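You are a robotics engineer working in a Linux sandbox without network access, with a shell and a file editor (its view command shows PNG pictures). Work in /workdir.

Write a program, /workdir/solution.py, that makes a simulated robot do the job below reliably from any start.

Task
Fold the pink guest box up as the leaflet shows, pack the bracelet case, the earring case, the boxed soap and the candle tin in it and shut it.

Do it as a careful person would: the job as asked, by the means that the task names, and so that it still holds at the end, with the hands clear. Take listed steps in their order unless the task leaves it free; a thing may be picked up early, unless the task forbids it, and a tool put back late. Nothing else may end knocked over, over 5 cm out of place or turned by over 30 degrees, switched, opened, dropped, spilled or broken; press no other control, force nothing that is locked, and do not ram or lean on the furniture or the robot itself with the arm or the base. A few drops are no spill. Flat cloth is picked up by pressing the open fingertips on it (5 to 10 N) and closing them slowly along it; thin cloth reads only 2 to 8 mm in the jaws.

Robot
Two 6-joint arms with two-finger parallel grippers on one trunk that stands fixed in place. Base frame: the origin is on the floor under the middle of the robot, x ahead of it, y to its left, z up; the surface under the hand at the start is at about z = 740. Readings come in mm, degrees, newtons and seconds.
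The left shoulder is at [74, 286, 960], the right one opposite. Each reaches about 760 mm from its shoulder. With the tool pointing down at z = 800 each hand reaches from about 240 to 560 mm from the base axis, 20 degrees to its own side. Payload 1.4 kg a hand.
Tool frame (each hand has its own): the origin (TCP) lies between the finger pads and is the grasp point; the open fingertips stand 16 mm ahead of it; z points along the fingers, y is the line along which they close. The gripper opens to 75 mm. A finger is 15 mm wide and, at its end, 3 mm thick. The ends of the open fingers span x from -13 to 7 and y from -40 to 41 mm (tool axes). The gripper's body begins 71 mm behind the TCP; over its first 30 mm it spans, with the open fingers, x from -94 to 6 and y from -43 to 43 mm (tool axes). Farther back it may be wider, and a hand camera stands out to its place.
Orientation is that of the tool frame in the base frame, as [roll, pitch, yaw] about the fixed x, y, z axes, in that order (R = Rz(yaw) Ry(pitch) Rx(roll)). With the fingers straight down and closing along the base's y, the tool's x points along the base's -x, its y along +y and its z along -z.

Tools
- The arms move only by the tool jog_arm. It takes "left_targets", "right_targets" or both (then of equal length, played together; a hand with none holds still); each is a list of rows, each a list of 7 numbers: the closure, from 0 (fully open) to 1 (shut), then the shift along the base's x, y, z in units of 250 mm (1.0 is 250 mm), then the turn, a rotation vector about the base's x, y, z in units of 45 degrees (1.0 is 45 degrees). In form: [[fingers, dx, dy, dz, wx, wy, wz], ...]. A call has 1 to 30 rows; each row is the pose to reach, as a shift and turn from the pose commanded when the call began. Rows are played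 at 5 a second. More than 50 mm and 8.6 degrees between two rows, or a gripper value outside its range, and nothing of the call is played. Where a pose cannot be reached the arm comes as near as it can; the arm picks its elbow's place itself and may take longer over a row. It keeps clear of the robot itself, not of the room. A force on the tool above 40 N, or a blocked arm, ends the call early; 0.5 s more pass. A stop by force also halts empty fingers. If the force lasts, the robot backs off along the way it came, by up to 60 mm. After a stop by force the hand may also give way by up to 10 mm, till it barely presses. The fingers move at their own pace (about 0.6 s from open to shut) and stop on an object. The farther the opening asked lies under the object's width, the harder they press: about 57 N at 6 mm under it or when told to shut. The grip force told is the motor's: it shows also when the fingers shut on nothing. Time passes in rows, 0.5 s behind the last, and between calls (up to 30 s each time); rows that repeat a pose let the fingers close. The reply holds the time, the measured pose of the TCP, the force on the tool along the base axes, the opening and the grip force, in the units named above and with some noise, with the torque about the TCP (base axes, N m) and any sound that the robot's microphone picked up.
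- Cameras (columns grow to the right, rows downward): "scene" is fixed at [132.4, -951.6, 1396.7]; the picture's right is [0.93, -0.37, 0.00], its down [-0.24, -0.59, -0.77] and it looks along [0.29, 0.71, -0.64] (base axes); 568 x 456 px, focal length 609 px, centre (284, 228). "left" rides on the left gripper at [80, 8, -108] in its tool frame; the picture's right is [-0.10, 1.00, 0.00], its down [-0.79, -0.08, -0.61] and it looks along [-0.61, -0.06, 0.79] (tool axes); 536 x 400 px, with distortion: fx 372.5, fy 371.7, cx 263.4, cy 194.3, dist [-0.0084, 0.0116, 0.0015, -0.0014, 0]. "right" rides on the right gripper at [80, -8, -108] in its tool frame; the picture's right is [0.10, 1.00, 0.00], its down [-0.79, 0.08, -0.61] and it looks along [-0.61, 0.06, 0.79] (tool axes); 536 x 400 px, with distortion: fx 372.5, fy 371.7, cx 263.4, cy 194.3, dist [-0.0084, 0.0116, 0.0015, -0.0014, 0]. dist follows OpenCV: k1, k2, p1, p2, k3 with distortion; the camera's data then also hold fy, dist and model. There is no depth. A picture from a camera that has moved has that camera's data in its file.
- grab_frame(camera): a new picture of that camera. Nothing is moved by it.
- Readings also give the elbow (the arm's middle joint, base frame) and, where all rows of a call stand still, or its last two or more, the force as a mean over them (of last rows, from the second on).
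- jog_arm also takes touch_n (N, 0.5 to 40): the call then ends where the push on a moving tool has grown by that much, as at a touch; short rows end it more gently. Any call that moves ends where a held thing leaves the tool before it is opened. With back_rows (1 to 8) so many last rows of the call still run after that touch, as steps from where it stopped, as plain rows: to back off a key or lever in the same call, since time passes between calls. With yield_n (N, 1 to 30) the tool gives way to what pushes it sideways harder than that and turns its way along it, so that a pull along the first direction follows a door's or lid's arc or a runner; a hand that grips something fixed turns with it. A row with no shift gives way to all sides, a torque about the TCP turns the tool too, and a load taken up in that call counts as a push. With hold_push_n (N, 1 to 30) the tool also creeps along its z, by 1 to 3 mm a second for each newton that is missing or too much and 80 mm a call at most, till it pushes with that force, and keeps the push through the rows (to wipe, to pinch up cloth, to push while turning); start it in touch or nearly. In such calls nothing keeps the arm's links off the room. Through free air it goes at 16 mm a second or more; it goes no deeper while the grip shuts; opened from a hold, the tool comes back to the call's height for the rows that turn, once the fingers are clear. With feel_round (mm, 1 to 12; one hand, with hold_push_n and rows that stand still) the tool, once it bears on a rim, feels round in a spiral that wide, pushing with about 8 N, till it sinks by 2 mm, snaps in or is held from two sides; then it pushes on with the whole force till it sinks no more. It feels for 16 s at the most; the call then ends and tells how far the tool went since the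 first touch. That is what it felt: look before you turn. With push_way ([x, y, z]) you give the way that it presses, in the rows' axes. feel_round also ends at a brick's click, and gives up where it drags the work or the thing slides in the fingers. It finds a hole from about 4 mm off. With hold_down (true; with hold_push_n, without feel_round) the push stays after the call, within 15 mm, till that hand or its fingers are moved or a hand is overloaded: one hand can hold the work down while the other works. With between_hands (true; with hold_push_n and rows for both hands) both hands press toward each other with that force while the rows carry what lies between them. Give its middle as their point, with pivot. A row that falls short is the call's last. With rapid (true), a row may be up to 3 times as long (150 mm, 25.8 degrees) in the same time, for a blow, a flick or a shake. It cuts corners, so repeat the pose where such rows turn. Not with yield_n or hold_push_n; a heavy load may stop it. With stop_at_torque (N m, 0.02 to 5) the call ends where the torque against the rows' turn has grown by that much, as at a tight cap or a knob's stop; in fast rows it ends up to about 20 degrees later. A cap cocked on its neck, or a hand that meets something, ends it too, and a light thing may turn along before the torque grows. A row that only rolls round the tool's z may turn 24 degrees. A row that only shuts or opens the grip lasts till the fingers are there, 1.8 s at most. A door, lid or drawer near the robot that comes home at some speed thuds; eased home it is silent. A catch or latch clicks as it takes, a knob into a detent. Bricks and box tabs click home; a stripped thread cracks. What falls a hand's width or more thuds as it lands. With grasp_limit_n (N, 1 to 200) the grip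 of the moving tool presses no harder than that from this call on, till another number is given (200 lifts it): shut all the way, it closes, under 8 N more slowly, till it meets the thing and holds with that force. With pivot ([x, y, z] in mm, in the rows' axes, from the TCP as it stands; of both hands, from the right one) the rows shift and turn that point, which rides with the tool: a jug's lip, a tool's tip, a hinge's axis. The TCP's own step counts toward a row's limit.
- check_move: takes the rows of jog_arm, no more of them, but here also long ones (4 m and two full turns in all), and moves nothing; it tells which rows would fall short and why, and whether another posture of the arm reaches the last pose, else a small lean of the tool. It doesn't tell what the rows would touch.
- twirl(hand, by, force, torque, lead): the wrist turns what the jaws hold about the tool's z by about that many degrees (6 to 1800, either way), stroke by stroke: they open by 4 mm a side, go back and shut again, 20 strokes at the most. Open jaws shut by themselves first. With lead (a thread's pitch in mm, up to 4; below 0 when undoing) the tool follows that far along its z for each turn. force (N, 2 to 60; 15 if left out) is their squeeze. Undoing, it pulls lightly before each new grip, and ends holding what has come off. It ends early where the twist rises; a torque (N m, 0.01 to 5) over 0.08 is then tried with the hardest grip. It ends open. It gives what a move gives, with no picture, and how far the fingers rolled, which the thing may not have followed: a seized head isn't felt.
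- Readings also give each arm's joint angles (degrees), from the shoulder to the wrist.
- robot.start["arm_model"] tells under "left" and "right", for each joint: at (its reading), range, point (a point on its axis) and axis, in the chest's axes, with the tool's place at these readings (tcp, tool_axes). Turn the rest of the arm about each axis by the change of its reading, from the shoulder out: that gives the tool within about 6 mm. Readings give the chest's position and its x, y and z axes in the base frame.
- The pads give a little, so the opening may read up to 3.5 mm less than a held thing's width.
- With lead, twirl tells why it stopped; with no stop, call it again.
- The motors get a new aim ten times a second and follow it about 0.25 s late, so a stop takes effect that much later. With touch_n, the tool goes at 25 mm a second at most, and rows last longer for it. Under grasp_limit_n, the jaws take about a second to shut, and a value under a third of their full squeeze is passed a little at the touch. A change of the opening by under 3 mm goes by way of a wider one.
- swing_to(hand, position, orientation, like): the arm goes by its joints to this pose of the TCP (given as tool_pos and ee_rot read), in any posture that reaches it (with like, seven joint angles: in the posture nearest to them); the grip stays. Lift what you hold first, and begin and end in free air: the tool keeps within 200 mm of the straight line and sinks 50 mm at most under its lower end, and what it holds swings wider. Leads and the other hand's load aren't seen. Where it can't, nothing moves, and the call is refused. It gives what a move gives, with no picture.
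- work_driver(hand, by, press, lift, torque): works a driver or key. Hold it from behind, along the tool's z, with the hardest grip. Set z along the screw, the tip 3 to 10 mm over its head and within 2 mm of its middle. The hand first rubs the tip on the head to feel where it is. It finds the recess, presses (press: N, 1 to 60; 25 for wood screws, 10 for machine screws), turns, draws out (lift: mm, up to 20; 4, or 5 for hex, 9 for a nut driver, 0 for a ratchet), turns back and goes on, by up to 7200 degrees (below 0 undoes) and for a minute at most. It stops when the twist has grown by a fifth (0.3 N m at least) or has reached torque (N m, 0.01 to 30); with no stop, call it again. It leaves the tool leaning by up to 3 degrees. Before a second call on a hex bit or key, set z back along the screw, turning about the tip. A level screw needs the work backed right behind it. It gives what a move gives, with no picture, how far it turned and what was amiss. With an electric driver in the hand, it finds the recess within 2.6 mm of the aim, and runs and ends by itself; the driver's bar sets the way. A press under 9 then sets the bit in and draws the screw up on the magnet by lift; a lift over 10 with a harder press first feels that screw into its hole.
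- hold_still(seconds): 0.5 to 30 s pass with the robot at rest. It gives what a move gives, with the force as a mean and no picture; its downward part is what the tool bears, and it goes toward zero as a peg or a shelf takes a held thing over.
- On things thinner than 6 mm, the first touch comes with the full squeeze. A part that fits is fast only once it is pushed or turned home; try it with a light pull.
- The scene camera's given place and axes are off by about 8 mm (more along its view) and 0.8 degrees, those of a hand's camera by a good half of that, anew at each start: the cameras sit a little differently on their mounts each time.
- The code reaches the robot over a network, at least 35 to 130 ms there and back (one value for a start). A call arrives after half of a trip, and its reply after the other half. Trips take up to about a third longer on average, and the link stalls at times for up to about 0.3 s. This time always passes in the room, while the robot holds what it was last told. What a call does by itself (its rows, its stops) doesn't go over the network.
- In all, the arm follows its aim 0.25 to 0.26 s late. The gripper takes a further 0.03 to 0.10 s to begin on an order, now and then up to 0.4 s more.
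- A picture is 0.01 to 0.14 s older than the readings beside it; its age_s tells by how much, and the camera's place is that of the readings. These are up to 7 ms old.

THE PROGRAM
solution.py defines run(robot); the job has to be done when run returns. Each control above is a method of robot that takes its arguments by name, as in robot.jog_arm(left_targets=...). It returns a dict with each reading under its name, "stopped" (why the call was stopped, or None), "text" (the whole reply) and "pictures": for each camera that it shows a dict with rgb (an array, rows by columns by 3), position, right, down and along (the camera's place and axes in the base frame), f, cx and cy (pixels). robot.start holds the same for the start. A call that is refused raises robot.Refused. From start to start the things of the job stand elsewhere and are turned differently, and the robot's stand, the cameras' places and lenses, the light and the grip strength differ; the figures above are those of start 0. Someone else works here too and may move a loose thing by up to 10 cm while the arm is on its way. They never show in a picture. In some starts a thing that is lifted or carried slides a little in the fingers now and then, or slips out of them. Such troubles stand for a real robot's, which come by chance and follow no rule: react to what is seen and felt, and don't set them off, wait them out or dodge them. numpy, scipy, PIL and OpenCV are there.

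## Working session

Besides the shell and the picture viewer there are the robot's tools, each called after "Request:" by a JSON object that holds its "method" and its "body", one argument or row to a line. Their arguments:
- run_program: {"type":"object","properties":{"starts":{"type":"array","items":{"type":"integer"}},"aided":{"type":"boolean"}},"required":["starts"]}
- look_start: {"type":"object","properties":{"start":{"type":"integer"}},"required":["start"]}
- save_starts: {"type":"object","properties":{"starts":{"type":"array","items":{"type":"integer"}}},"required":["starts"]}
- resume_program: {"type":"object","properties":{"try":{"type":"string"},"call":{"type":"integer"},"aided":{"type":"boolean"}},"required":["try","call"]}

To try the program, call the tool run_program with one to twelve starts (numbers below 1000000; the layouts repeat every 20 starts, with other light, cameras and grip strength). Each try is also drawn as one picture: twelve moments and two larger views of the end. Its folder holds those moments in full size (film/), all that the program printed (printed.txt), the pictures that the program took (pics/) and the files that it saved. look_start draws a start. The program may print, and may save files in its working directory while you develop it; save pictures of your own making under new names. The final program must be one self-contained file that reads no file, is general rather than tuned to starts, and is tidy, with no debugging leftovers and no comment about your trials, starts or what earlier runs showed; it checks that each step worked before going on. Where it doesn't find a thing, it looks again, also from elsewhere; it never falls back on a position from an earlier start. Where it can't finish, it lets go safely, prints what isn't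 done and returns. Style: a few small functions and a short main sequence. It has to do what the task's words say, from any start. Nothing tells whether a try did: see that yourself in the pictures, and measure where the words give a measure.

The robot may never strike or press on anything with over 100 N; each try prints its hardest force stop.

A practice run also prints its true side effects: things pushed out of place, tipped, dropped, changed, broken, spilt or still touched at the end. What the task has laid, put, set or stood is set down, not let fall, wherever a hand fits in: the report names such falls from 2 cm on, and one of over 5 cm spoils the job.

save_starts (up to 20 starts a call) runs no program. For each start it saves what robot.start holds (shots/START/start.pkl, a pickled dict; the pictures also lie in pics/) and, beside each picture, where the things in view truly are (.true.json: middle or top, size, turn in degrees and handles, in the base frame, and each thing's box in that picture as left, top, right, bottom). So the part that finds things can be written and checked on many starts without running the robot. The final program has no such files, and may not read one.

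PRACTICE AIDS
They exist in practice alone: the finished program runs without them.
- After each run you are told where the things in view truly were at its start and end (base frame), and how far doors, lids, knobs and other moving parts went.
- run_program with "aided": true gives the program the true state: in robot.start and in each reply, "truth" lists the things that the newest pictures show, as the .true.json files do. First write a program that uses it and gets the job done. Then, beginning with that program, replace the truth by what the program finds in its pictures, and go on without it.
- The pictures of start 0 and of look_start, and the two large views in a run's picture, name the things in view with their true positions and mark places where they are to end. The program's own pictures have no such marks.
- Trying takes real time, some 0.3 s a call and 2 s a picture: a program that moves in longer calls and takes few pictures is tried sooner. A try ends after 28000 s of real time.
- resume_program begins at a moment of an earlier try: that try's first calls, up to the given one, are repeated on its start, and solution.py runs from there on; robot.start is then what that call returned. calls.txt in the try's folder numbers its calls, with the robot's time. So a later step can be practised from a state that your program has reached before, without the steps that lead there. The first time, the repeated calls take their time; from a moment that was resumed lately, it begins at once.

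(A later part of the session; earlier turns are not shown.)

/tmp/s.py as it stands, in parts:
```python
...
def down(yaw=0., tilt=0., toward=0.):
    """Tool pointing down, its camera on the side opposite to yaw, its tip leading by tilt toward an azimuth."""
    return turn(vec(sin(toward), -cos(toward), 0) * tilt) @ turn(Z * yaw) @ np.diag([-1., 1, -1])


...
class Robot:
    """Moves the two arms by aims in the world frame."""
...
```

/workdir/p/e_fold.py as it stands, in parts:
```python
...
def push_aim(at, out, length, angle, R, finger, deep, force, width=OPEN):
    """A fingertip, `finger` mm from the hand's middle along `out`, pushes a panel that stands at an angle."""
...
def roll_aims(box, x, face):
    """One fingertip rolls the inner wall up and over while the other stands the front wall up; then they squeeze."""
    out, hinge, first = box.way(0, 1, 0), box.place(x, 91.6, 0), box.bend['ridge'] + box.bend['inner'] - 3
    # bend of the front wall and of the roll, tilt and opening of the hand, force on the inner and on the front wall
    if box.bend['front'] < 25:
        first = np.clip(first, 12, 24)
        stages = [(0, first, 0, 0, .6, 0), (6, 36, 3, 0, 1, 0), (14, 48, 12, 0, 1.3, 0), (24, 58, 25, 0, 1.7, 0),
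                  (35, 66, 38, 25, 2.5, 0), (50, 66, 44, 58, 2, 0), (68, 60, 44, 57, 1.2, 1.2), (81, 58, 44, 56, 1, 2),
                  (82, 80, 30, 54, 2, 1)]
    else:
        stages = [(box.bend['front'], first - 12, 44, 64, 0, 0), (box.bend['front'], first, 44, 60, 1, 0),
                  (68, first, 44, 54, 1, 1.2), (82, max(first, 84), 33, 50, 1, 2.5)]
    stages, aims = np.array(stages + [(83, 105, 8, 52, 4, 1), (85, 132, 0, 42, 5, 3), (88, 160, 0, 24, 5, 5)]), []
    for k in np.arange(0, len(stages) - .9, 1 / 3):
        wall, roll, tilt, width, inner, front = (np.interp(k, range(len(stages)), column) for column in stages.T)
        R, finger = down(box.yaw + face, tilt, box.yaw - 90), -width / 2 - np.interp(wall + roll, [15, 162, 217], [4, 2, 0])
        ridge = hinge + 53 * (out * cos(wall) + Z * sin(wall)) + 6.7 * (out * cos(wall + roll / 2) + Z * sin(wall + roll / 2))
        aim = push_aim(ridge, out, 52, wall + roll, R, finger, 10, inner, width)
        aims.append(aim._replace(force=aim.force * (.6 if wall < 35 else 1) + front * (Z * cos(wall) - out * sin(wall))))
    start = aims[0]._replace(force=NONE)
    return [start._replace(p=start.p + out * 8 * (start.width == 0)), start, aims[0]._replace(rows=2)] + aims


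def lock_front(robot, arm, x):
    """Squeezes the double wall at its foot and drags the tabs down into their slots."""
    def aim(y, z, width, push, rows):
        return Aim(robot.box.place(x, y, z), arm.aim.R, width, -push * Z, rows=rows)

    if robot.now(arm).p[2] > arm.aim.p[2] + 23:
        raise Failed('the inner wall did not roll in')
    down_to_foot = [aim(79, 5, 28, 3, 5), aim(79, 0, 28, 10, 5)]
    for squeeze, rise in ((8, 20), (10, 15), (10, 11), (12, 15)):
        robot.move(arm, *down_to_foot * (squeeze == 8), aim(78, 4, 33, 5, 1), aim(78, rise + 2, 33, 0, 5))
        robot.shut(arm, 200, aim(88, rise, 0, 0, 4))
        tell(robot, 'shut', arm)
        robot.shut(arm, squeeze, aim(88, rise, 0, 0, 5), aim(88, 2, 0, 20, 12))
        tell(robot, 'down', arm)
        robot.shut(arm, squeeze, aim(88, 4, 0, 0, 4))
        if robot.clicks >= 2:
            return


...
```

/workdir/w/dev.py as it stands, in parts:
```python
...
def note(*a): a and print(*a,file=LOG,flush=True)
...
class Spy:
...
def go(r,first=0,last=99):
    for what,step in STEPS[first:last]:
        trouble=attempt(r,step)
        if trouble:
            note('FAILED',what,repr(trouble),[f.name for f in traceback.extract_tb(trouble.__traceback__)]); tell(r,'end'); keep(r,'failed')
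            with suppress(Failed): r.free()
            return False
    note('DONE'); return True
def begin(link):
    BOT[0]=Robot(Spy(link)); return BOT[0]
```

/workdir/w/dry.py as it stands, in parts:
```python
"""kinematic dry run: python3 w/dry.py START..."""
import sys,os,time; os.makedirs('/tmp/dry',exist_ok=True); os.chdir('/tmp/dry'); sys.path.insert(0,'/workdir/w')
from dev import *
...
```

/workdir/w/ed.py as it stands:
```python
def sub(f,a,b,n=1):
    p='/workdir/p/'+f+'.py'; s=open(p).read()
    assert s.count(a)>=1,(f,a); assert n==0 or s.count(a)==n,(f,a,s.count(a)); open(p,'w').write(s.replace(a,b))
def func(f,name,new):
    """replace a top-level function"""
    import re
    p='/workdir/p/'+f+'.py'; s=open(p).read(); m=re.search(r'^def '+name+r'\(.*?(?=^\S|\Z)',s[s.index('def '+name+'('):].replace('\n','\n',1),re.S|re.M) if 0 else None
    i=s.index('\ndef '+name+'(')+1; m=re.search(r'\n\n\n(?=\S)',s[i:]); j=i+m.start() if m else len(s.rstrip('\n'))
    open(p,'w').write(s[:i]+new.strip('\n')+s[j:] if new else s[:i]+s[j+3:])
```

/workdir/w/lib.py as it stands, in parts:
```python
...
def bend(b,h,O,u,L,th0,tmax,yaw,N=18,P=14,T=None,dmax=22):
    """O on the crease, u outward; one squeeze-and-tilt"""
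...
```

```bash
cd /workdir; rm -rf w/p_070; cp -r p w/p_070; python3 w/build.py w/sol_070.py; python3 - <<'E'
import sys; sys.path.insert(0,'/workdir/w')
from ed import *
sub('e_fold','''        R, finger = down(box.yaw + face, tilt, box.yaw - 90), -width / 2 - np.interp(wall + roll, [15, 162, 217], [4, 2, 0])
''','''        # The crease that gives first takes all the bend.  A stroke from near the ridge to the edge makes it the outer one.
        nearer = np.interp(wall + roll, [101, 139, 217], [0, 16, 0])
        width -= nearer
        R, finger = down(box.yaw + face, tilt, box.yaw - 90), -width / 2 - np.interp(wall + roll, [15, 162, 217], [4, 2, 0])
''')
sub('e_fold','''push_aim(ridge, out, 52, wall + roll, R, finger, 10, inner, width)''','''push_aim(ridge, out, 52 - nearer, wall + roll, R, finger, 10, inner, width)''')
sub('e_fold','''((8, 20), (10, 15), (10, 11), (12, 15)):''','''((8, 20), (10, 15), (10, 11), (12, 15), (17, 26), (20, 26)):''')
sub('e_fold','''aim(88, 2, 0, 20, 12))''','''aim(88, 2, 0, max(20, 1.6 * squeeze), 12))''')
E
cat > solution.py <<'E'
import sys; sys.path.insert(0,'/workdir/w')
import dev, numpy as np
class Late(BaseException): pass
take=dev.Spy.take; END=[900]
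def guarded(s,o):
    if o.get('t',0)>END[0]: raise Late
    return take(s,o)
dev.Spy.take=guarded
fa=dev.flick_aims; SH=[0]
def shifted(box,name,*a):
    aims=fa(box,name,*a)
    return [x._replace(p=x.p+box.way(0,SH[0],0)) for x in aims] if name=='inner' else aims
dev.flick_aims=shifted
mv=dev.Robot.move
def move(self,arm,*aims,**kw):
    if sys._getframe(1).f_code.co_name=='roll_front' and len(aims)>15:
        END[0]=min(END[0],self.reading['t']+150)
    return mv(self,arm,*aims,**kw)
dev.Robot.move=move
def run(link):
    SH[0]=(2,3.5,5)[int(abs(link.start['left_tool_pos'][0])*10)%3]; dev.note('SHIFT',SH[0])
    del dev.STEPS[3]
    try: dev.go(dev.begin(link),0,5)
    except Late: dev.note('LATE')
E
LAST=6 python3 w/dry.py 2 2>&1 | grep -E "TIGHT|DONE|FAIL|RETRY|Error|room"
```

```text
1994 lines; undefined set() ; unused set() ; long []
  DONE 
```

```bash
cd /workdir; sed -i 's/    del dev.STEPS\[3\]/    dev.STEPS[:]=[s for s in dev.STEPS if "back ears" not in s[0]]/' solution.py; tail -5 solution.py
```

```text
def run(link):
    SH[0]=(2,3.5,5)[int(abs(link.start['left_tool_pos'][0])*10)%3]; dev.note('SHIFT',SH[0])
    dev.STEPS[:]=[s for s in dev.STEPS if "back ears" not in s[0]]
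    try: dev.go(dev.begin(link),0,5)
    except Late: dev.note('LATE')
```

Request:
{"method": "run_program", "body": {
  "starts": [182,166,193,188,181,190,192,194,196,198],
  "aided": true
}}

```text
start 182: the program ran to its end; ended at 610 s after 322 calls; force stops 0; side effects: none; picture: runs/071_start182/film.png
truly, at the start (base frame, mm): pink guest box middle [458.0, 10.0, 750.0], turned 173.0 degrees; bracelet case middle [506.0, 327.0, 760.0], turned 54.0 degrees; pink guest box inside top [457.0, 8.0, 752.0], turned 173.0 degrees; earring case middle [403.0, 407.0, 759.0], turned -119.0 degrees; boxed soap middle [724.0, 216.0, 751.0], turned 88.0 degrees; candle tin middle [425.0, -510.0, 758.0], turned -76.0 degrees; pink guest box right back ear middle [330.0, -92.0, 750.0], turned to 0.0 degrees (shut 90.0, open 0.0); pink guest box right front ear middle [361.0, 141.0, 750.0], turned to -0.0 degrees (shut 90.0, open 0.0); pink guest box right lid wing middle [325.0, -210.0, 750.0], turned to 0.0 degrees (shut 90.0, open 0.0); pink guest box right side middle [345.0, 24.0, 750.0], turned to -0.0 degrees (shut 90.0, open 0.0); pink guest box back wall middle [442.0, -108.0, 750.0], turned to -0.0 degrees (shut 90.0, open 0.0); packing board middle [444.0, -47.0, 744.0], turned -90.0 degrees; pink guest box front wall middle [473.0, 127.0, 750.0], turned to -0.0 degrees (shut 90.0, open 0.0); pink guest box wall top middle [477.0, 157.0, 750.0], turned to 0.0 degrees (shut 90.0, open 0.0); pink guest box inner wall middle [481.0, 186.0, 750.0], turned to 0.0 degrees (shut 90.0, open 0.0); pink guest box lid middle [428.0, -220.0, 750.0], turned to 0.0 degrees (shut 90.0, open 0.0)
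truly, at the end (base frame, mm): pink guest box middle [378.0, 10.0, 750.0], turned 178.0 degrees; bracelet case middle [506.0, 327.0, 760.0], turned 54.0 degrees; pink guest box inside top [378.0, 9.0, 752.0], turned 178.0 degrees; earring case middle [403.0, 408.0, 759.0], turned -119.0 degrees; boxed soap middle [724.0, 216.0, 751.0], turned 88.0 degrees; candle tin middle [425.0, -511.0, 758.0], turned -77.0 degrees; pink guest box inner wall middle [382.0, 119.0, 820.0], turned to 17.2 degrees (shut 90.0, open 0.0); pink guest box wall top middle [382.0, 135.0, 795.0], turned to 55.2 degrees (shut 90.0, open 0.0); pink guest box right front ear middle [324.0, 102.0, 777.0], turned to 87.5 degrees (shut 90.0, open 0.0); pink guest box front wall middle [382.0, 119.0, 771.0], turned to 50.6 degrees (shut 90.0, open 0.0); pink guest box lid middle [370.0, -221.0, 751.0], turned to -0.1 degrees (shut 90.0, open 0.0); pink guest box right lid wing middle [267.0, -221.0, 751.0], turned to 0.0 degrees (shut 90.0, open 0.0); pink guest box lid flap middle [366.0, -329.0, 750.0], turned to 0.0 degrees (shut 90.0, open 0.0); pink guest box left front ear middle [440.0, 98.0, 778.0], turned to 86.2 degrees (shut 90.0, open 0.0); pink guest box right side middle [292.0, 13.0, 777.0], turned to 90.3 degrees (shut 90.0, open 0.0); pink guest box right back ear middle [271.0, -99.0, 777.0], turned to -34.3 degrees (shut 90.0, open 0.0)
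truly, parts that move: pink guest box right back ear turns from 90 (shut) to 0 (open) degrees: 0 at the start, -67.1 to 0 on the way, -34.3 at the end; pink guest box right front ear turns from 90 (shut) to 0 (open) degrees: -0 at the start, -62.6 to 150.6 on the way, 87.5 at the end; pink guest box right lid wing turns from 90 (shut) to 0 (open) degrees: 0 at the start, 0 to 0.1 on the way, 0 at the end; pink guest box right side turns from 90 (shut) to 0 (open) degrees: -0 at the start, -0 to 157.5 on the way, 90.3 at the end; pink guest box back wall turns from 90 (shut) to 0 (open) degrees: -0 at the start, -0.1 to 0.2 on the way, 0.1 at the end; pink guest box front wall turns from 90 (shut) to 0 (open) degrees: -0 at the start, -0.3 to 90.4 on the way, 50.6 at the end; pink guest box wall top turns from 90 (shut) to 0 (open) degrees: 0 at the start, 0 to 97.4 on the way, 55.2 at the end; pink guest box inner wall turns from 90 (shut) to 0 (open) degrees: 0 at the start, -0.2 to 36 on the way, 17.2 at the end

start 166: the program ran to its end; ended at 476 s after 256 calls; force stops 1, the hardest at 40 N; side effects: none; picture: runs/071_start166/film.png
truly, at the start (base frame, mm): pink guest box middle [448.0, -28.0, 750.0], turned 179.0 degrees; bracelet case middle [542.0, 348.0, 760.0], turned -179.0 degrees; pink guest box inside top [448.0, -30.0, 752.0], turned 179.0 degrees; earring case middle [311.0, 179.0, 762.0], turned -176.0 degrees; boxed soap middle [405.0, 372.0, 760.0], turned 118.0 degrees; candle tin middle [414.0, -431.0, 762.0], turned -20.0 degrees; pink guest box right side middle [335.0, -26.0, 750.0], turned to 0.0 degrees (shut 90.0, open 0.0); pink guest box right back ear middle [333.0, -143.0, 750.0], turned to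 0.0 degrees (shut 90.0, open 0.0); pink guest box right front ear middle [338.0, 92.0, 750.0], turned to -0.0 degrees (shut 90.0, open 0.0); pink guest box back wall middle [446.0, -146.0, 750.0], turned to -0.0 degrees (shut 90.0, open 0.0); packing board middle [448.0, -50.0, 744.0], turned -91.0 degrees; pink guest box right lid wing middle [341.0, -260.0, 750.0], turned to 0.0 degrees (shut 90.0, open 0.0); pink guest box inner wall middle [452.0, 150.0, 750.0], turned to 0.0 degrees (shut 90.0, open 0.0); pink guest box wall top middle [451.0, 120.0, 750.0], turned to -0.0 degrees (shut 90.0, open 0.0); pink guest box front wall middle [451.0, 90.0, 750.0], turned to -0.0 degrees (shut 90.0, open 0.0); pink guest box lid middle [443.0, -259.0, 750.0], turned to 0.0 degrees (shut 90.0, open 0.0)
truly, at the end (base frame, mm): pink guest box middle [394.0, -4.0, 751.0], turned 179.0 degrees; bracelet case middle [542.0, 348.0, 760.0], turned -179.0 degrees; pink guest box inside top [394.0, -6.0, 752.0], turned 179.0 degrees; boxed soap middle [405.0, 372.0, 760.0], turned 118.0 degrees; candle tin middle [414.0, -431.0, 762.0], turned -20.0 degrees; pink guest box wall top middle [395.0, 84.0, 804.0], turned to 88.9 degrees (shut 90.0, open 0.0); pink guest box lid middle [391.0, -236.0, 750.0], turned to 0.0 degrees (shut 90.0, open 0.0); pink guest box right lid wing middle [289.0, -238.0, 751.0], turned to 0.0 degrees (shut 90.0, open 0.0); pink guest box front wall middle [395.0, 87.0, 777.0], turned to 89.5 degrees (shut 90.0, open 0.0); pink guest box inner wall middle [395.0, 80.0, 778.0], turned to 90.3 degrees (shut 90.0, open 0.0); pink guest box lid flap middle [390.0, -344.0, 750.0], turned to 0.0 degrees (shut 90.0, open 0.0); pink guest box right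 side middle [307.0, -4.0, 777.0], turned to 90.0 degrees (shut 90.0, open 0.0); pink guest box right back ear middle [288.0, -114.0, 777.0], turned to -39.0 degrees (shut 90.0, open 0.0); pink guest box back wall middle [393.0, -123.0, 751.0], turned to -0.1 degrees (shut 90.0, open 0.0); pink guest box left lid wing middle [494.0, -240.0, 751.0], turned to 0.0 degrees (shut 90.0, open 0.0); pink guest box left back ear middle [497.0, -117.0, 777.0], turned to -36.9 degrees (shut 90.0, open 0.0)
truly, parts that move: pink guest box right side turns from 90 (shut) to 0 (open) degrees: 0 at the start, 0 to 160 on the way, 90 at the end; pink guest box right back ear turns from 90 (shut) to 0 (open) degrees: 0 at the start, -74.8 to 0.1 on the way, -39 at the end; pink guest box right front ear turns from 90 (shut) to 0 (open) degrees: -0 at the start, -74.8 to 150.1 on the way, 89.6 at the end; pink guest box back wall turns from 90 (shut) to 0 (open) degrees: -0 at the start, -0.1 to 0.2 on the way, -0.1 at the end; pink guest box right lid wing turns from 90 (shut) to 0 (open) degrees: 0 at the start, 0 to 0 on the way, 0 at the end; pink guest box inner wall turns from 90 (shut) to 0 (open) degrees: 0 at the start, -0.1 to 109.1 on the way, 90.3 at the end; pink guest box wall top turns from 90 (shut) to 0 (open) degrees: -0 at the start, -0 to 97 on the way, 88.9 at the end; pink guest box front wall turns from 90 (shut) to 0 (open) degrees: -0 at the start, -0.4 to 89.9 on the way, 89.5 at the end

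start 193: the program ran to its end; ended at 521 s after 275 calls; force stops 1, the hardest at 40 N; side effects: none; picture: runs/071_start193/film.png
truly, at the start (base frame, mm): pink guest box middle [398.0, -78.0, 750.0], turned 180.0 degrees; bracelet case middle [375.0, 212.0, 760.0], turned 105.0 degrees; pink guest box inside top [398.0, -80.0, 752.0], turned 180.0 degrees; earring case middle [251.0, 156.0, 762.0], turned -141.0 degrees; boxed soap middle [488.0, 259.0, 760.0], turned 160.0 degrees; candle tin middle [533.0, -512.0, 762.0], turned 7.0 degrees; pink guest box right side middle [285.0, -78.0, 750.0], turned to 0.0 degrees (shut 90.0, open 0.0); pink guest box right back ear middle [285.0, -196.0, 750.0], turned to 0.0 degrees (shut 90.0, open 0.0); packing board middle [398.0, -100.0, 744.0], turned -90.0 degrees; pink guest box back wall middle [398.0, -197.0, 750.0], turned to -0.0 degrees (shut 90.0, open 0.0); pink guest box right front ear middle [285.0, 39.0, 750.0], turned to -0.0 degrees (shut 90.0, open 0.0); pink guest box front wall middle [398.0, 40.0, 750.0], turned to -0.0 degrees (shut 90.0, open 0.0); pink guest box right lid wing middle [295.0, -313.0, 750.0], turned to 0.0 degrees (shut 90.0, open 0.0); pink guest box left side middle [511.0, -78.0, 750.0], turned to 0.0 degrees (shut 90.0, open 0.0); pink guest box lid middle [398.0, -310.0, 750.0], turned to 0.0 degrees (shut 90.0, open 0.0); pink guest box wall top middle [398.0, 70.0, 750.0], turned to -0.0 degrees (shut 90.0, open 0.0)
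truly, at the end (base frame, mm): pink guest box middle [352.0, -82.0, 751.0], turned -180.0 degrees; bracelet case middle [335.0, 300.0, 760.0], turned 0.0 degrees; pink guest box inside top [352.0, -84.0, 752.0], turned -180.0 degrees; earring case middle [251.0, 156.0, 762.0], turned -141.0 degrees; boxed soap middle [488.0, 259.0, 760.0], turned 160.0 degrees; candle tin middle [533.0, -512.0, 762.0], turned 7.0 degrees; pink guest box right front ear middle [294.0, 6.0, 777.0], turned to 89.6 degrees (shut 90.0, open 0.0); pink guest box lid middle [353.0, -313.0, 750.0], turned to 0.1 degrees (shut 90.0, open 0.0); pink guest box right lid wing middle [250.0, -317.0, 751.0], turned to 0.0 degrees (shut 90.0, open 0.0); pink guest box wall top middle [352.0, 7.0, 804.0], turned to 89.4 degrees (shut 90.0, open 0.0); pink guest box right side middle [265.0, -82.0, 777.0], turned to 89.2 degrees (shut 90.0, open 0.0); pink guest box front wall middle [352.0, 10.0, 777.0], turned to 89.5 degrees (shut 90.0, open 0.0); pink guest box lid flap middle [353.0, -422.0, 751.0], turned to 0.0 degrees (shut 90.0, open 0.0); pink guest box right back ear middle [249.0, -195.0, 777.0], turned to -34.3 degrees (shut 90.0, open 0.0); pink guest box back wall middle [352.0, -200.0, 751.0], turned to -0.2 degrees (shut 90.0, open 0.0); pink guest box left lid wing middle [455.0, -316.0, 750.0], turned to 0.0 degrees (shut 90.0, open 0.0)
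truly, parts that move: pink guest box right side turns from 90 (shut) to 0 (open) degrees: 0 at the start, 0 to 158.6 on the way, 89.2 at the end; pink guest box right back ear turns from 90 (shut) to 0 (open) degrees: 0 at the start, -70.1 to 0.1 on the way, -34.3 at the end; pink guest box back wall turns from 90 (shut) to 0 (open) degrees: -0 at the start, -0.2 to 0.9 on the way, -0.2 at the end; pink guest box right front ear turns from 90 (shut) to 0 (open) degrees: -0 at the start, -70.1 to 150.6 on the way, 89.6 at the end; pink guest box front wall turns from 90 (shut) to 0 (open) degrees: -0 at the start, -0.2 to 89.8 on the way, 89.5 at the end; pink guest box right lid wing turns from 90 (shut) to 0 (open) degrees: 0 at the start, 0 to 0 on the way, 0 at the end; pink guest box left side turns from 90 (shut) to 0 (open) degrees: 0 at the start, 0 to 160.2 on the way, 89.2 at the end; pink guest box lid turns from 90 (shut) to 0 (open) degrees: 0 at the start, -0.2 to 0.1 on the way, 0.1 at the end

start 188: the program ran to its end; ended at 496 s after 258 calls; force stops 0; side effects: none; picture: runs/071_start188/film.png
truly, at the start (base frame, mm): pink guest box middle [346.0, -79.0, 750.0], turned -179.0 degrees; bracelet case middle [330.0, 309.0, 760.0], turned -144.0 degrees; pink guest box inside top [346.0, -80.0, 752.0], turned -179.0 degrees; earring case middle [218.0, 163.0, 762.0], turned 115.0 degrees; boxed soap middle [444.0, 347.0, 759.0], turned 48.0 degrees; candle tin middle [503.0, -434.0, 762.0], turned -2.0 degrees; packing board middle [347.0, -100.0, 744.0], turned -89.0 degrees; pink guest box back wall middle [348.0, -197.0, 750.0], turned to -0.0 degrees (shut 90.0, open 0.0); pink guest box right side middle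 [233.0, -80.0, 750.0], turned to -0.0 degrees (shut 90.0, open 0.0); pink guest box right back ear middle [235.0, -198.0, 750.0], turned to 0.0 degrees (shut 90.0, open 0.0); pink guest box left side middle [459.0, -77.0, 750.0], turned to -0.0 degrees (shut 90.0, open 0.0); pink guest box inner wall middle [344.0, 99.0, 750.0], turned to 0.0 degrees (shut 90.0, open 0.0); pink guest box front wall middle [345.0, 40.0, 750.0], turned to -0.0 degrees (shut 90.0, open 0.0); pink guest box left back ear middle [461.0, -194.0, 750.0], turned to 0.0 degrees (shut 90.0, open 0.0); pink guest box wall top middle [344.0, 70.0, 750.0], turned to 0.0 degrees (shut 90.0, open 0.0); pink guest box right front ear middle [232.0, 37.0, 750.0], turned to -0.0 degrees (shut 90.0, open 0.0)
truly, at the end (base frame, mm): pink guest box middle [352.0, -75.0, 751.0], turned -179.0 degrees; bracelet case middle [329.0, 309.0, 760.0], turned -144.0 degrees; pink guest box inside top [352.0, -77.0, 752.0], turned -179.0 degrees; earring case middle [218.0, 163.0, 762.0], turned 115.0 degrees; candle tin middle [503.0, -434.0, 762.0], turned -2.0 degrees; pink guest box right front ear middle [294.0, 13.0, 777.0], turned to 89.6 degrees (shut 90.0, open 0.0); pink guest box wall top middle [351.0, 13.0, 804.0], turned to 89.5 degrees (shut 90.0, open 0.0); pink guest box right side middle [265.0, -76.0, 777.0], turned to 89.3 degrees (shut 90.0, open 0.0); pink guest box inner wall middle [351.0, 10.0, 777.0], turned to 89.7 degrees (shut 90.0, open 0.0); pink guest box front wall middle [351.0, 17.0, 777.0], turned to 89.5 degrees (shut 90.0, open 0.0); pink guest box lid middle [355.0, -306.0, 750.0], turned to 0.1 degrees (shut 90.0, open 0.0); pink guest box right lid wing middle [252.0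, -311.0, 751.0], turned to 0.0 degrees (shut 90.0, open 0.0); pink guest box right back ear middle [253.0, -191.0, 777.0], turned to -26.6 degrees (shut 90.0, open 0.0); pink guest box lid flap middle [356.0, -415.0, 750.0], turned to 0.0 degrees (shut 90.0, open 0.0); packing board middle [347.0, -100.0, 744.0], turned -89.0 degrees; pink guest box back wall middle [353.0, -193.0, 751.0], turned to -0.2 degrees (shut 90.0, open 0.0)
truly, parts that move: pink guest box back wall turns from 90 (shut) to 0 (open) degrees: -0 at the start, -0.2 to 0.4 on the way, -0.2 at the end; pink guest box right side turns from 90 (shut) to 0 (open) degrees: -0 at the start, -0 to 154.9 on the way, 89.3 at the end; pink guest box right back ear turns from 90 (shut) to 0 (open) degrees: 0 at the start, -55.4 to 0.1 on the way, -26.6 at the end; pink guest box left side turns from 90 (shut) to 0 (open) degrees: -0 at the start, -0 to 160.2 on the way, 89.3 at the end; pink guest box inner wall turns from 90 (shut) to 0 (open) degrees: 0 at the start, 0 to 103.7 on the way, 89.7 at the end; pink guest box front wall turns from 90 (shut) to 0 (open) degrees: -0 at the start, -0.4 to 89.7 on the way, 89.5 at the end; pink guest box left back ear turns from 90 (shut) to 0 (open) degrees: 0 at the start, -75.6 to 0.1 on the way, -39.7 at the end; pink guest box wall top turns from 90 (shut) to 0 (open) degrees: 0 at the start, 0 to 96.6 on the way, 89.5 at the end

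start 181: the program ran to its end; ended at 486 s after 254 calls; force stops 0; side effects: none; picture: runs/071_start181/film.png
truly, at the start (base frame, mm): pink guest box middle [348.0, -128.0, 750.0], turned 180.0 degrees; bracelet case middle [362.0, 338.0, 751.0], turned 158.0 degrees; pink guest box inside top [348.0, -130.0, 752.0], turned 180.0 degrees; earring case middle [194.0, 127.0, 762.0], turned -8.0 degrees; boxed soap middle [253.0, 223.0, 760.0], turned 48.0 degrees; candle tin middle [289.0, -539.0, 762.0], turned 160.0 degrees; pink guest box back wall middle [348.0, -247.0, 750.0], turned to -0.0 degrees (shut 90.0, open 0.0); packing board middle [348.0, -150.0, 744.0], turned -90.0 degrees; pink guest box right back ear middle [235.0, -246.0, 750.0], turned to 0.0 degrees (shut 90.0, open 0.0); pink guest box right side middle [235.0, -128.0, 750.0], turned to 0.0 degrees (shut 90.0, open 0.0); pink guest box left back ear middle [461.0, -246.0, 750.0], turned to 0.0 degrees (shut 90.0, open 0.0); pink guest box inner wall middle [348.0, 49.0, 750.0], turned to 0.0 degrees (shut 90.0, open 0.0); pink guest box lid middle [348.0, -360.0, 750.0], turned to 0.0 degrees (shut 90.0, open 0.0); pink guest box right front ear middle [235.0, -11.0, 750.0], turned to -0.0 degrees (shut 90.0, open 0.0); pink guest box left side middle [461.0, -128.0, 750.0], turned to 0.0 degrees (shut 90.0, open 0.0); pink guest box wall top middle [348.0, 20.0, 750.0], turned to -0.0 degrees (shut 90.0, open 0.0)
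truly, at the end (base frame, mm): pink guest box middle [352.0, -75.0, 751.0], turned 180.0 degrees; bracelet case middle [362.0, 338.0, 751.0], turned 158.0 degrees; pink guest box inside top [352.0, -77.0, 752.0], turned 180.0 degrees; earring case middle [194.0, 127.0, 762.0], turned -8.0 degrees; candle tin middle [289.0, -539.0, 762.0], turned 160.0 degrees; pink guest box wall top middle [352.0, 13.0, 804.0], turned to 89.3 degrees (shut 90.0, open 0.0); pink guest box right front ear middle [294.0, 13.0, 777.0], turned to 89.6 degrees (shut 90.0, open 0.0); pink guest box front wall middle [352.0, 17.0, 777.0], turned to 89.5 degrees (shut 90.0, open 0.0); pink guest box right side middle [265.0, -75.0, 777.0], turned to 90.1 degrees (shut 90.0, open 0.0); pink guest box right lid wing middle [249.0, -310.0, 750.0], turned to 0.0 degrees (shut 90.0, open 0.0); pink guest box lid middle [351.0, -307.0, 750.0], turned to 0.0 degrees (shut 90.0, open 0.0); pink guest box lid flap middle [351.0, -415.0, 751.0], turned to 0.0 degrees (shut 90.0, open 0.0); pink guest box right back ear middle [250.0, -189.0, 777.0], turned to -29.7 degrees (shut 90.0, open 0.0); pink guest box left side middle [438.0, -75.0, 777.0], turned to 90.1 degrees (shut 90.0, open 0.0); pink guest box back wall middle [351.0, -194.0, 751.0], turned to -0.0 degrees (shut 90.0, open 0.0); pink guest box left lid wing middle [454.0, -310.0, 751.0], turned to 0.0 degrees (shut 90.0, open 0.0)
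truly, parts that move: pink guest box back wall turns from 90 (shut) to 0 (open) degrees: -0 at the start, -0.2 to 0.2 on the way, -0 at the end; pink guest box right back ear turns from 90 (shut) to 0 (open) degrees: 0 at the start, -57 to 0.1 on the way, -29.7 at the end; pink guest box right side turns from 90 (shut) to 0 (open) degrees: 0 at the start, 0 to 155.9 on the way, 90.1 at the end; pink guest box left back ear turns from 90 (shut) to 0 (open) degrees: 0 at the start, -59.5 to 0.1 on the way, -31.4 at the end; pink guest box inner wall turns from 90 (shut) to 0 (open) degrees: 0 at the start, -0.1 to 110.4 on the way, 90 at the end; pink guest box lid turns from 90 (shut) to 0 (open) degrees: 0 at the start, -0.2 to 0.1 on the way, 0 at the end; pink guest box right front ear turns from 90 (shut) to 0 (open) degrees: -0 at the start, -62.2 to 150.3 on the way, 89.6 at the end; pink guest box left side turns from 90 (shut) to 0 (open) degrees: 0 at the start, 0 to 156.8 on the way, 90.1 at the end

start 190: the program ran to its end; ended at 589 s after 303 calls; force stops 2, the hardest at 40 N; side effects: guest box is still touched; guest box front is still touched; guest box inner is still touched; picture: runs/071_start190/film.png
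truly, at the start (base frame, mm): pink guest box middle [439.0, 9.0, 750.0], turned 178.0 degrees; bracelet case middle [631.0, 344.0, 756.0], turned -82.0 degrees; pink guest box inside top [439.0, 7.0, 752.0], turned 178.0 degrees; earring case middle [352.0, 257.0, 762.0], turned -106.0 degrees; boxed soap middle [487.0, 256.0, 760.0], turned -25.0 degrees; candle tin middle [487.0, -396.0, 762.0], turned -177.0 degrees; pink guest box right back ear middle [323.0, -106.0, 750.0], turned to 0.0 degrees (shut 90.0, open 0.0); pink guest box right front ear middle [330.0, 129.0, 750.0], turned to -0.0 degrees (shut 90.0, open 0.0); pink guest box right side middle [326.0, 12.0, 750.0], turned to -0.0 degrees (shut 90.0, open 0.0); pink guest box right lid wing middle [330.0, -223.0, 750.0], turned to 0.0 degrees (shut 90.0, open 0.0); pink guest box inner wall middle [444.0, 186.0, 750.0], turned to 0.0 degrees (shut 90.0, open 0.0); pink guest box wall top middle [443.0, 157.0, 750.0], turned to -0.0 degrees (shut 90.0, open 0.0); pink guest box back wall middle [436.0, -109.0, 750.0], turned to -0.0 degrees (shut 90.0, open 0.0); pink guest box front wall middle [443.0, 127.0, 750.0], turned to -0.0 degrees (shut 90.0, open 0.0); packing board middle [439.0, -13.0, 744.0], turned -92.0 degrees; pink guest box lid middle [433.0, -222.0, 750.0], turned to 0.0 degrees (shut 90.0, open 0.0)
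truly, at the end (base frame, mm): pink guest box middle [397.0, 27.0, 750.0], turned -179.0 degrees; pink guest box inside top [397.0, 25.0, 752.0], turned -179.0 degrees; earring case middle [365.0, 350.0, 762.0], turned 179.0 degrees; candle tin middle [487.0, -396.0, 762.0], turned -177.0 degrees; pink guest box front wall middle [396.0, 120.0, 777.0], turned to 88.2 degrees (shut 90.0, open 0.0); pink guest box inner wall middle [396.0, 104.0, 785.0], turned to 109.9 degrees (shut 90.0, open 0.0); pink guest box wall top middle [396.0, 118.0, 806.0], turned to 45.1 degrees (shut 90.0, open 0.0); pink guest box right front ear middle [339.0, 115.0, 777.0], turned to 89.5 degrees (shut 90.0, open 0.0); pink guest box back wall middle [398.0, -91.0, 750.0], turned to 0.0 degrees (shut 90.0, open 0.0); packing board middle [439.0, -13.0, 744.0], turned -92.0 degrees; pink guest box right back ear middle [297.0, -87.0, 777.0], turned to -30.4 degrees (shut 90.0, open 0.0); pink guest box right side middle [310.0, 26.0, 777.0], turned to 89.9 degrees (shut 90.0, open 0.0); pink guest box left side middle [483.0, 28.0, 777.0], turned to 91.6 degrees (shut 90.0, open 0.0); pink guest box left back ear middle [503.0, -83.0, 778.0], turned to -40.0 degrees (shut 90.0, open 0.0); pink guest box lid middle [399.0, -204.0, 750.0], turned to -0.0 degrees (shut 90.0, open 0.0); pink guest box right lid wing middle [296.0, -209.0, 750.0], turned to 0.0 degrees (shut 90.0, open 0.0)
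truly, parts that move: pink guest box right back ear turns from 90 (shut) to 0 (open) degrees: 0 at the start, -59.8 to 0.1 on the way, -30.4 at the end; pink guest box right front ear turns from 90 (shut) to 0 (open) degrees: -0 at the start, -59.8 to 149.8 on the way, 89.5 at the end; pink guest box right side turns from 90 (shut) to 0 (open) degrees: -0 at the start, -0 to 155.8 on the way, 89.9 at the end; pink guest box right lid wing turns from 90 (shut) to 0 (open) degrees: 0 at the start, 0 to 0 on the way, 0 at the end; pink guest box inner wall turns from 90 (shut) to 0 (open) degrees: 0 at the start, -0.1 to 129.5 on the way, 109.9 at the end; pink guest box wall top turns from 90 (shut) to 0 (open) degrees: -0 at the start, -0 to 60.4 on the way, 45.1 at the end; pink guest box back wall turns from 90 (shut) to 0 (open) degrees: -0 at the start, -0 to 2.6 on the way, 0 at the end; pink guest box front wall turns from 90 (shut) to 0 (open) degrees: -0 at the start, -0.3 to 90.6 on the way, 88.2 at the end

start 192: the program ran to its end; ended at 501 s after 267 calls; force stops 2, the hardest at 40 N; side effects: none; picture: runs/071_start192/film.png
truly, at the start (base frame, mm): pink guest box middle [493.0, -57.0, 750.0], turned 179.0 degrees; bracelet case middle [379.0, 294.0, 760.0], turned -4.0 degrees; pink guest box inside top [493.0, -58.0, 752.0], turned 179.0 degrees; earring case middle [471.0, 206.0, 762.0], turned -119.0 degrees; boxed soap middle [572.0, 376.0, 757.0], turned -115.0 degrees; candle tin middle [606.0, -427.0, 762.0], turned -88.0 degrees; pink guest box right side middle [380.0, -55.0, 750.0], turned to -0.0 degrees (shut 90.0, open 0.0); pink guest box right back ear middle [379.0, -173.0, 750.0], turned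 to 0.0 degrees (shut 90.0, open 0.0); pink guest box right front ear middle [381.0, 62.0, 750.0], turned to -0.0 degrees (shut 90.0, open 0.0); packing board middle [493.0, -78.0, 744.0], turned -91.0 degrees; pink guest box back wall middle [492.0, -175.0, 750.0], turned to -0.0 degrees (shut 90.0, open 0.0); pink guest box right lid wing middle [388.0, -290.0, 750.0], turned to 0.0 degrees (shut 90.0, open 0.0); pink guest box front wall middle [494.0, 62.0, 750.0], turned to -0.0 degrees (shut 90.0, open 0.0); pink guest box wall top middle [495.0, 91.0, 750.0], turned to -0.0 degrees (shut 90.0, open 0.0); pink guest box inner wall middle [495.0, 121.0, 750.0], turned to 0.0 degrees (shut 90.0, open 0.0); pink guest box lid middle [490.0, -288.0, 750.0], turned to 0.0 degrees (shut 90.0, open 0.0)
truly, at the end (base frame, mm): pink guest box middle [392.0, -12.0, 751.0], turned 178.0 degrees; bracelet case middle [379.0, 294.0, 760.0], turned -4.0 degrees; pink guest box inside top [392.0, -14.0, 752.0], turned 178.0 degrees; boxed soap middle [572.0, 376.0, 757.0], turned -115.0 degrees; candle tin middle [606.0, -427.0, 762.0], turned -88.0 degrees; pink guest box right front ear middle [338.0, 79.0, 777.0], turned to 89.6 degrees (shut 90.0, open 0.0); pink guest box wall top middle [396.0, 76.0, 804.0], turned to 89.4 degrees (shut 90.0, open 0.0); pink guest box right side middle [306.0, -9.0, 777.0], turned to 89.2 degrees (shut 90.0, open 0.0); pink guest box inner wall middle [396.0, 73.0, 777.0], turned to 89.8 degrees (shut 90.0, open 0.0); pink guest box front wall middle [396.0, 80.0, 777.0], turned to 89.5 degrees (shut 90.0, open 0.0); pink guest box lid middle [384.0, -243.0, 750.0], turned to 0.1 degrees (shut 90.0, open 0.0); pink guest box right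 lid wing middle [281.0, -243.0, 750.0], turned to 0.0 degrees (shut 90.0, open 0.0); pink guest box lid flap middle [380.0, -351.0, 750.0], turned to 0.0 degrees (shut 90.0, open 0.0); pink guest box right back ear middle [295.0, -125.0, 777.0], turned to -12.3 degrees (shut 90.0, open 0.0); pink guest box left lid wing middle [486.0, -251.0, 751.0], turned to 0.0 degrees (shut 90.0, open 0.0); pink guest box back wall middle [388.0, -130.0, 751.0], turned to -0.1 degrees (shut 90.0, open 0.0)
truly, parts that move: pink guest box right side turns from 90 (shut) to 0 (open) degrees: -0 at the start, -0 to 149.5 on the way, 89.2 at the end; pink guest box right back ear turns from 90 (shut) to 0 (open) degrees: 0 at the start, -31.7 to 0.1 on the way, -12.3 at the end; pink guest box right front ear turns from 90 (shut) to 0 (open) degrees: -0 at the start, -31.3 to 149.8 on the way, 89.6 at the end; pink guest box back wall turns from 90 (shut) to 0 (open) degrees: -0 at the start, -0.3 to 1.6 on the way, -0.1 at the end; pink guest box right lid wing turns from 90 (shut) to 0 (open) degrees: 0 at the start, 0 to 0 on the way, 0 at the end; pink guest box front wall turns from 90 (shut) to 0 (open) degrees: -0 at the start, -0.3 to 89.8 on the way, 89.5 at the end; pink guest box wall top turns from 90 (shut) to 0 (open) degrees: -0 at the start, -0 to 97.2 on the way, 89.4 at the end; pink guest box inner wall turns from 90 (shut) to 0 (open) degrees: 0 at the start, -0.1 to 102.8 on the way, 89.8 at the end

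start 194: the program ran to its end; ended at 501 s after 270 calls; force stops 0; side effects: none; picture: runs/071_start194/film.png
truly, at the start (base frame, mm): pink guest box middle [447.0, -57.0, 750.0], turned -179.0 degrees; bracelet case middle [373.0, 331.0, 760.0], turned -122.0 degrees; pink guest box inside top [447.0, -58.0, 752.0], turned -179.0 degrees; earring case middle [299.0, 186.0, 762.0], turned 18.0 degrees; boxed soap middle [603.0, 283.0, 759.0], turned 55.0 degrees; candle tin middle [575.0, -502.0, 762.0], turned -162.0 degrees; pink guest box inner wall middle [445.0, 121.0, 750.0], turned to 0.0 degrees (shut 90.0, open 0.0); pink guest box right front ear middle [333.0, 60.0, 750.0], turned to -0.0 degrees (shut 90.0, open 0.0); pink guest box wall top middle [446.0, 91.0, 750.0], turned to -0.0 degrees (shut 90.0, open 0.0); pink guest box right back ear middle [335.0, -175.0, 750.0], turned to 0.0 degrees (shut 90.0, open 0.0); pink guest box right side middle [334.0, -58.0, 750.0], turned to -0.0 degrees (shut 90.0, open 0.0); pink guest box front wall middle [446.0, 62.0, 750.0], turned to -0.0 degrees (shut 90.0, open 0.0); pink guest box back wall middle [448.0, -175.0, 750.0], turned to -0.0 degrees (shut 90.0, open 0.0); packing board middle [447.0, -78.0, 744.0], turned -89.0 degrees; pink guest box right lid wing middle [347.0, -293.0, 750.0], turned to 0.0 degrees (shut 90.0, open 0.0); pink guest box left front ear middle [559.0, 62.0, 750.0], turned to -0.0 degrees (shut 90.0, open 0.0)
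truly, at the end (base frame, mm): pink guest box middle [378.0, -35.0, 751.0], turned -179.0 degrees; bracelet case middle [373.0, 331.0, 760.0], turned -122.0 degrees; pink guest box inside top [378.0, -37.0, 752.0], turned -179.0 degrees; earring case middle [460.0, 264.0, 762.0], turned 0.0 degrees; boxed soap middle [605.0, 283.0, 759.0], turned 55.0 degrees; candle tin middle [575.0, -502.0, 762.0], turned -162.0 degrees; pink guest box right lid wing middle [279.0, -271.0, 750.0], turned to 0.0 degrees (shut 90.0, open 0.0); pink guest box right front ear middle [320.0, 52.0, 777.0], turned to 89.6 degrees (shut 90.0, open 0.0); pink guest box right side middle [292.0, -37.0, 777.0], turned to 90.0 degrees (shut 90.0, open 0.0); pink guest box lid middle [381.0, -267.0, 750.0], turned to 0.1 degrees (shut 90.0, open 0.0); pink guest box wall top middle [377.0, 53.0, 804.0], turned to 89.6 degrees (shut 90.0, open 0.0); pink guest box lid flap middle [383.0, -375.0, 750.0], turned to 0.0 degrees (shut 90.0, open 0.0); pink guest box right back ear middle [275.0, -148.0, 777.0], turned to -39.3 degrees (shut 90.0, open 0.0); pink guest box inner wall middle [377.0, 49.0, 777.0], turned to 89.6 degrees (shut 90.0, open 0.0); pink guest box front wall middle [377.0, 57.0, 777.0], turned to 89.5 degrees (shut 90.0, open 0.0); pink guest box back wall middle [380.0, -154.0, 751.0], turned to -0.1 degrees (shut 90.0, open 0.0)
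truly, parts that move: pink guest box inner wall turns from 90 (shut) to 0 (open) degrees: 0 at the start, -0.5 to 109.5 on the way, 89.6 at the end; pink guest box right front ear turns from 90 (shut) to 0 (open) degrees: -0 at the start, -75 to 149.9 on the way, 89.6 at the end; pink guest box wall top turns from 90 (shut) to 0 (open) degrees: -0 at the start, -0 to 97.3 on the way, 89.6 at the end; pink guest box right back ear turns from 90 (shut) to 0 (open) degrees: 0 at the start, -75 to 0.1 on the way, -39.3 at the end; pink guest box right side turns from 90 (shut) to 0 (open) degrees: -0 at the start, -0 to 160 on the way, 90 at the end; pink guest box front wall turns from 90 (shut) to 0 (open) degrees: -0 at the start, -0.3 to 90 on the way, 89.5 at the end; pink guest box back wall turns from 90 (shut) to 0 (open) degrees: -0 at the start, -0.2 to 0.5 on the way, -0.1 at the end; pink guest box right lid wing turns from 90 (shut) to 0 (open) degrees: 0 at the start, 0 to 0 on the way, 0 at the end

start 196: the program ran to its end; ended at 476 s after 248 calls; force stops 0; side effects: none; picture: runs/071_start196/film.png
truly, at the start (base frame, mm): pink guest box middle [448.0, 21.0, 750.0], turned -179.0 degrees; bracelet case middle [404.0, 388.0, 760.0], turned 33.0 degrees; pink guest box inside top [448.0, 19.0, 752.0], turned -179.0 degrees; earring case middle [282.0, 221.0, 760.0], turned -76.0 degrees; boxed soap middle [580.0, 329.0, 760.0], turned 24.0 degrees; candle tin middle [439.0, -479.0, 753.0], turned 104.0 degrees; pink guest box right back ear middle [336.0, -98.0, 750.0], turned to 0.0 degrees (shut 90.0, open 0.0); pink guest box right side middle [335.0, 20.0, 750.0], turned to -0.0 degrees (shut 90.0, open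 0.0); pink guest box right front ear middle [334.0, 137.0, 750.0], turned to -0.0 degrees (shut 90.0, open 0.0); pink guest box right lid wing middle [348.0, -215.0, 750.0], turned to 0.0 degrees (shut 90.0, open 0.0); pink guest box inner wall middle [446.0, 199.0, 750.0], turned to 0.0 degrees (shut 90.0, open 0.0); pink guest box wall top middle [446.0, 169.0, 750.0], turned to 0.0 degrees (shut 90.0, open 0.0); pink guest box back wall middle [449.0, -97.0, 750.0], turned to -0.0 degrees (shut 90.0, open 0.0); pink guest box front wall middle [447.0, 139.0, 750.0], turned to -0.0 degrees (shut 90.0, open 0.0); packing board middle [448.0, -1.0, 744.0], turned -89.0 degrees; pink guest box lid middle [451.0, -210.0, 750.0], turned to 0.0 degrees (shut 90.0, open 0.0)
truly, at the end (base frame, mm): pink guest box middle [397.0, 29.0, 751.0], turned -179.0 degrees; pink guest box inside top [397.0, 27.0, 752.0], turned -179.0 degrees; earring case middle [446.0, 299.0, 762.0], turned -91.0 degrees; candle tin middle [439.0, -479.0, 753.0], turned 104.0 degrees; pink guest box right lid wing middle [298.0, -208.0, 751.0], turned to 0.0 degrees (shut 90.0, open 0.0); pink guest box lid middle [401.0, -203.0, 750.0], turned to 0.1 degrees (shut 90.0, open 0.0); pink guest box wall top middle [396.0, 117.0, 804.0], turned to 89.1 degrees (shut 90.0, open 0.0); pink guest box right front ear middle [338.0, 116.0, 777.0], turned to 89.6 degrees (shut 90.0, open 0.0); pink guest box lid flap middle [402.0, -311.0, 750.0], turned to 0.0 degrees (shut 90.0, open 0.0); pink guest box inner wall middle [396.0, 113.0, 777.0], turned to 90.1 degrees (shut 90.0, open 0.0); pink guest box front wall middle [396.0, 120.0, 777.0], turned to 89.5 degrees (shut 90.0, open 0.0); pink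 guest box right back ear middle [294.0, -84.0, 777.0], turned to -38.8 degrees (shut 90.0, open 0.0); pink guest box right side middle [310.0, 27.0, 777.0], turned to 89.3 degrees (shut 90.0, open 0.0); pink guest box back wall middle [399.0, -90.0, 751.0], turned to -0.1 degrees (shut 90.0, open 0.0); pink guest box left lid wing middle [504.0, -205.0, 751.0], turned to 0.1 degrees (shut 90.0, open 0.0); pink guest box left back ear middle [493.0, -87.0, 777.0], turned to -13.9 degrees (shut 90.0, open 0.0)
truly, parts that move: pink guest box right back ear turns from 90 (shut) to 0 (open) degrees: 0 at the start, -74.9 to 0 on the way, -38.8 at the end; pink guest box right side turns from 90 (shut) to 0 (open) degrees: -0 at the start, -0 to 160 on the way, 89.3 at the end; pink guest box right front ear turns from 90 (shut) to 0 (open) degrees: -0 at the start, -74.9 to 150.4 on the way, 89.6 at the end; pink guest box right lid wing turns from 90 (shut) to 0 (open) degrees: 0 at the start, 0 to 0 on the way, 0 at the end; pink guest box inner wall turns from 90 (shut) to 0 (open) degrees: 0 at the start, -0.1 to 104.3 on the way, 90.1 at the end; pink guest box wall top turns from 90 (shut) to 0 (open) degrees: 0 at the start, 0 to 97.4 on the way, 89.1 at the end; pink guest box back wall turns from 90 (shut) to 0 (open) degrees: -0 at the start, -0.1 to 1.6 on the way, -0.1 at the end; pink guest box front wall turns from 90 (shut) to 0 (open) degrees: -0 at the start, -0.3 to 89.7 on the way, 89.5 at the end

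start 198: the program ran to its end; ended at 481 s after 254 calls; force stops 0; side effects: none; picture: runs/071_start198/film.png
truly, at the start (base frame, mm): pink guest box middle [444.0, -57.0, 750.0], turned 178.0 degrees; bracelet case middle [463.0, 255.0, 760.0], turned -132.0 degrees; pink guest box inside top [444.0, -59.0, 752.0], turned 178.0 degrees; earring case middle [575.0, 232.0, 762.0], turned -105.0 degrees; boxed soap middle [451.0, 391.0, 756.0], turned -30.0 degrees; candle tin middle [491.0, -617.0, 753.0], turned 141.0 degrees; pink guest box right side middle [331.0, -53.0, 750.0], turned to -0.0 degrees (shut 90.0, open 0.0); pink guest box right back ear middle [327.0, -171.0, 750.0], turned to 0.0 degrees (shut 90.0, open 0.0); packing board middle [443.0, -79.0, 744.0], turned -92.0 degrees; pink guest box back wall middle [440.0, -175.0, 750.0], turned to -0.0 degrees (shut 90.0, open 0.0); pink guest box right front ear middle [335.0, 64.0, 750.0], turned to -0.0 degrees (shut 90.0, open 0.0); pink guest box right lid wing middle [333.0, -288.0, 750.0], turned to 0.0 degrees (shut 90.0, open 0.0); pink guest box front wall middle [448.0, 61.0, 750.0], turned to -0.0 degrees (shut 90.0, open 0.0); pink guest box lid middle [436.0, -288.0, 750.0], turned to 0.0 degrees (shut 90.0, open 0.0); pink guest box wall top middle [449.0, 91.0, 750.0], turned to 0.0 degrees (shut 90.0, open 0.0); pink guest box left side middle [557.0, -61.0, 750.0], turned to -0.0 degrees (shut 90.0, open 0.0)
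truly, at the end (base frame, mm): pink guest box middle [377.0, -36.0, 751.0], turned 178.0 degrees; bracelet case middle [463.0, 255.0, 760.0], turned -132.0 degrees; pink guest box inside top [377.0, -37.0, 752.0], turned 178.0 degrees; earring case middle [575.0, 232.0, 762.0], turned -105.0 degrees; candle tin middle [491.0, -617.0, 753.0], turned 141.0 degrees; pink guest box right lid wing middle [267.0, -267.0, 751.0], turned to 0.0 degrees (shut 90.0, open 0.0); pink guest box lid middle [370.0, -267.0, 750.0], turned to 0.1 degrees (shut 90.0, open 0.0); pink guest box lid flap middle [367.0, -375.0, 750.0], turned to 0.0 degrees (shut 90.0, open 0.0); pink guest box right side middle [291.0, -33.0, 777.0], turned to 90.1 degrees (shut 90.0, open 0.0); pink guest box wall top middle [380.0, 53.0, 804.0], turned to 89.2 degrees (shut 90.0, open 0.0); pink guest box right back ear middle [269.0, -143.0, 777.0], turned to -39.5 degrees (shut 90.0, open 0.0); pink guest box inner wall middle [380.0, 49.0, 777.0], turned to 90.0 degrees (shut 90.0, open 0.0); pink guest box front wall middle [380.0, 56.0, 777.0], turned to 89.5 degrees (shut 90.0, open 0.0); pink guest box back wall middle [374.0, -154.0, 751.0], turned to -0.1 degrees (shut 90.0, open 0.0); pink guest box left lid wing middle [473.0, -274.0, 751.0], turned to 0.0 degrees (shut 90.0, open 0.0); pink guest box left side middle [464.0, -38.0, 777.0], turned to 90.1 degrees (shut 90.0, open 0.0)
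truly, parts that move: pink guest box right side turns from 90 (shut) to 0 (open) degrees: -0 at the start, -0 to 160.1 on the way, 90.1 at the end; pink guest box right back ear turns from 90 (shut) to 0 (open) degrees: 0 at the start, -75.3 to 0.1 on the way, -39.5 at the end; pink guest box back wall turns from 90 (shut) to 0 (open) degrees: -0 at the start, -0.1 to 0.2 on the way, -0.1 at the end; pink guest box right front ear turns from 90 (shut) to 0 (open) degrees: -0 at the start, -75.3 to 150.2 on the way, 89.6 at the end; pink guest box right lid wing turns from 90 (shut) to 0 (open) degrees: 0 at the start, 0 to 0 on the way, 0 at the end; pink guest box front wall turns from 90 (shut) to 0 (open) degrees: -0 at the start, -0.3 to 90 on the way, 89.5 at the end; pink guest box lid turns from 90 (shut) to 0 (open) degrees: 0 at the start, -0.2 to 0.1 on the way, 0.1 at the end; pink guest box wall top turns from 90 (shut) to 0 (open) degrees: 0 at the start, 0 to 97.3 on the way, 89.2 at the end
```

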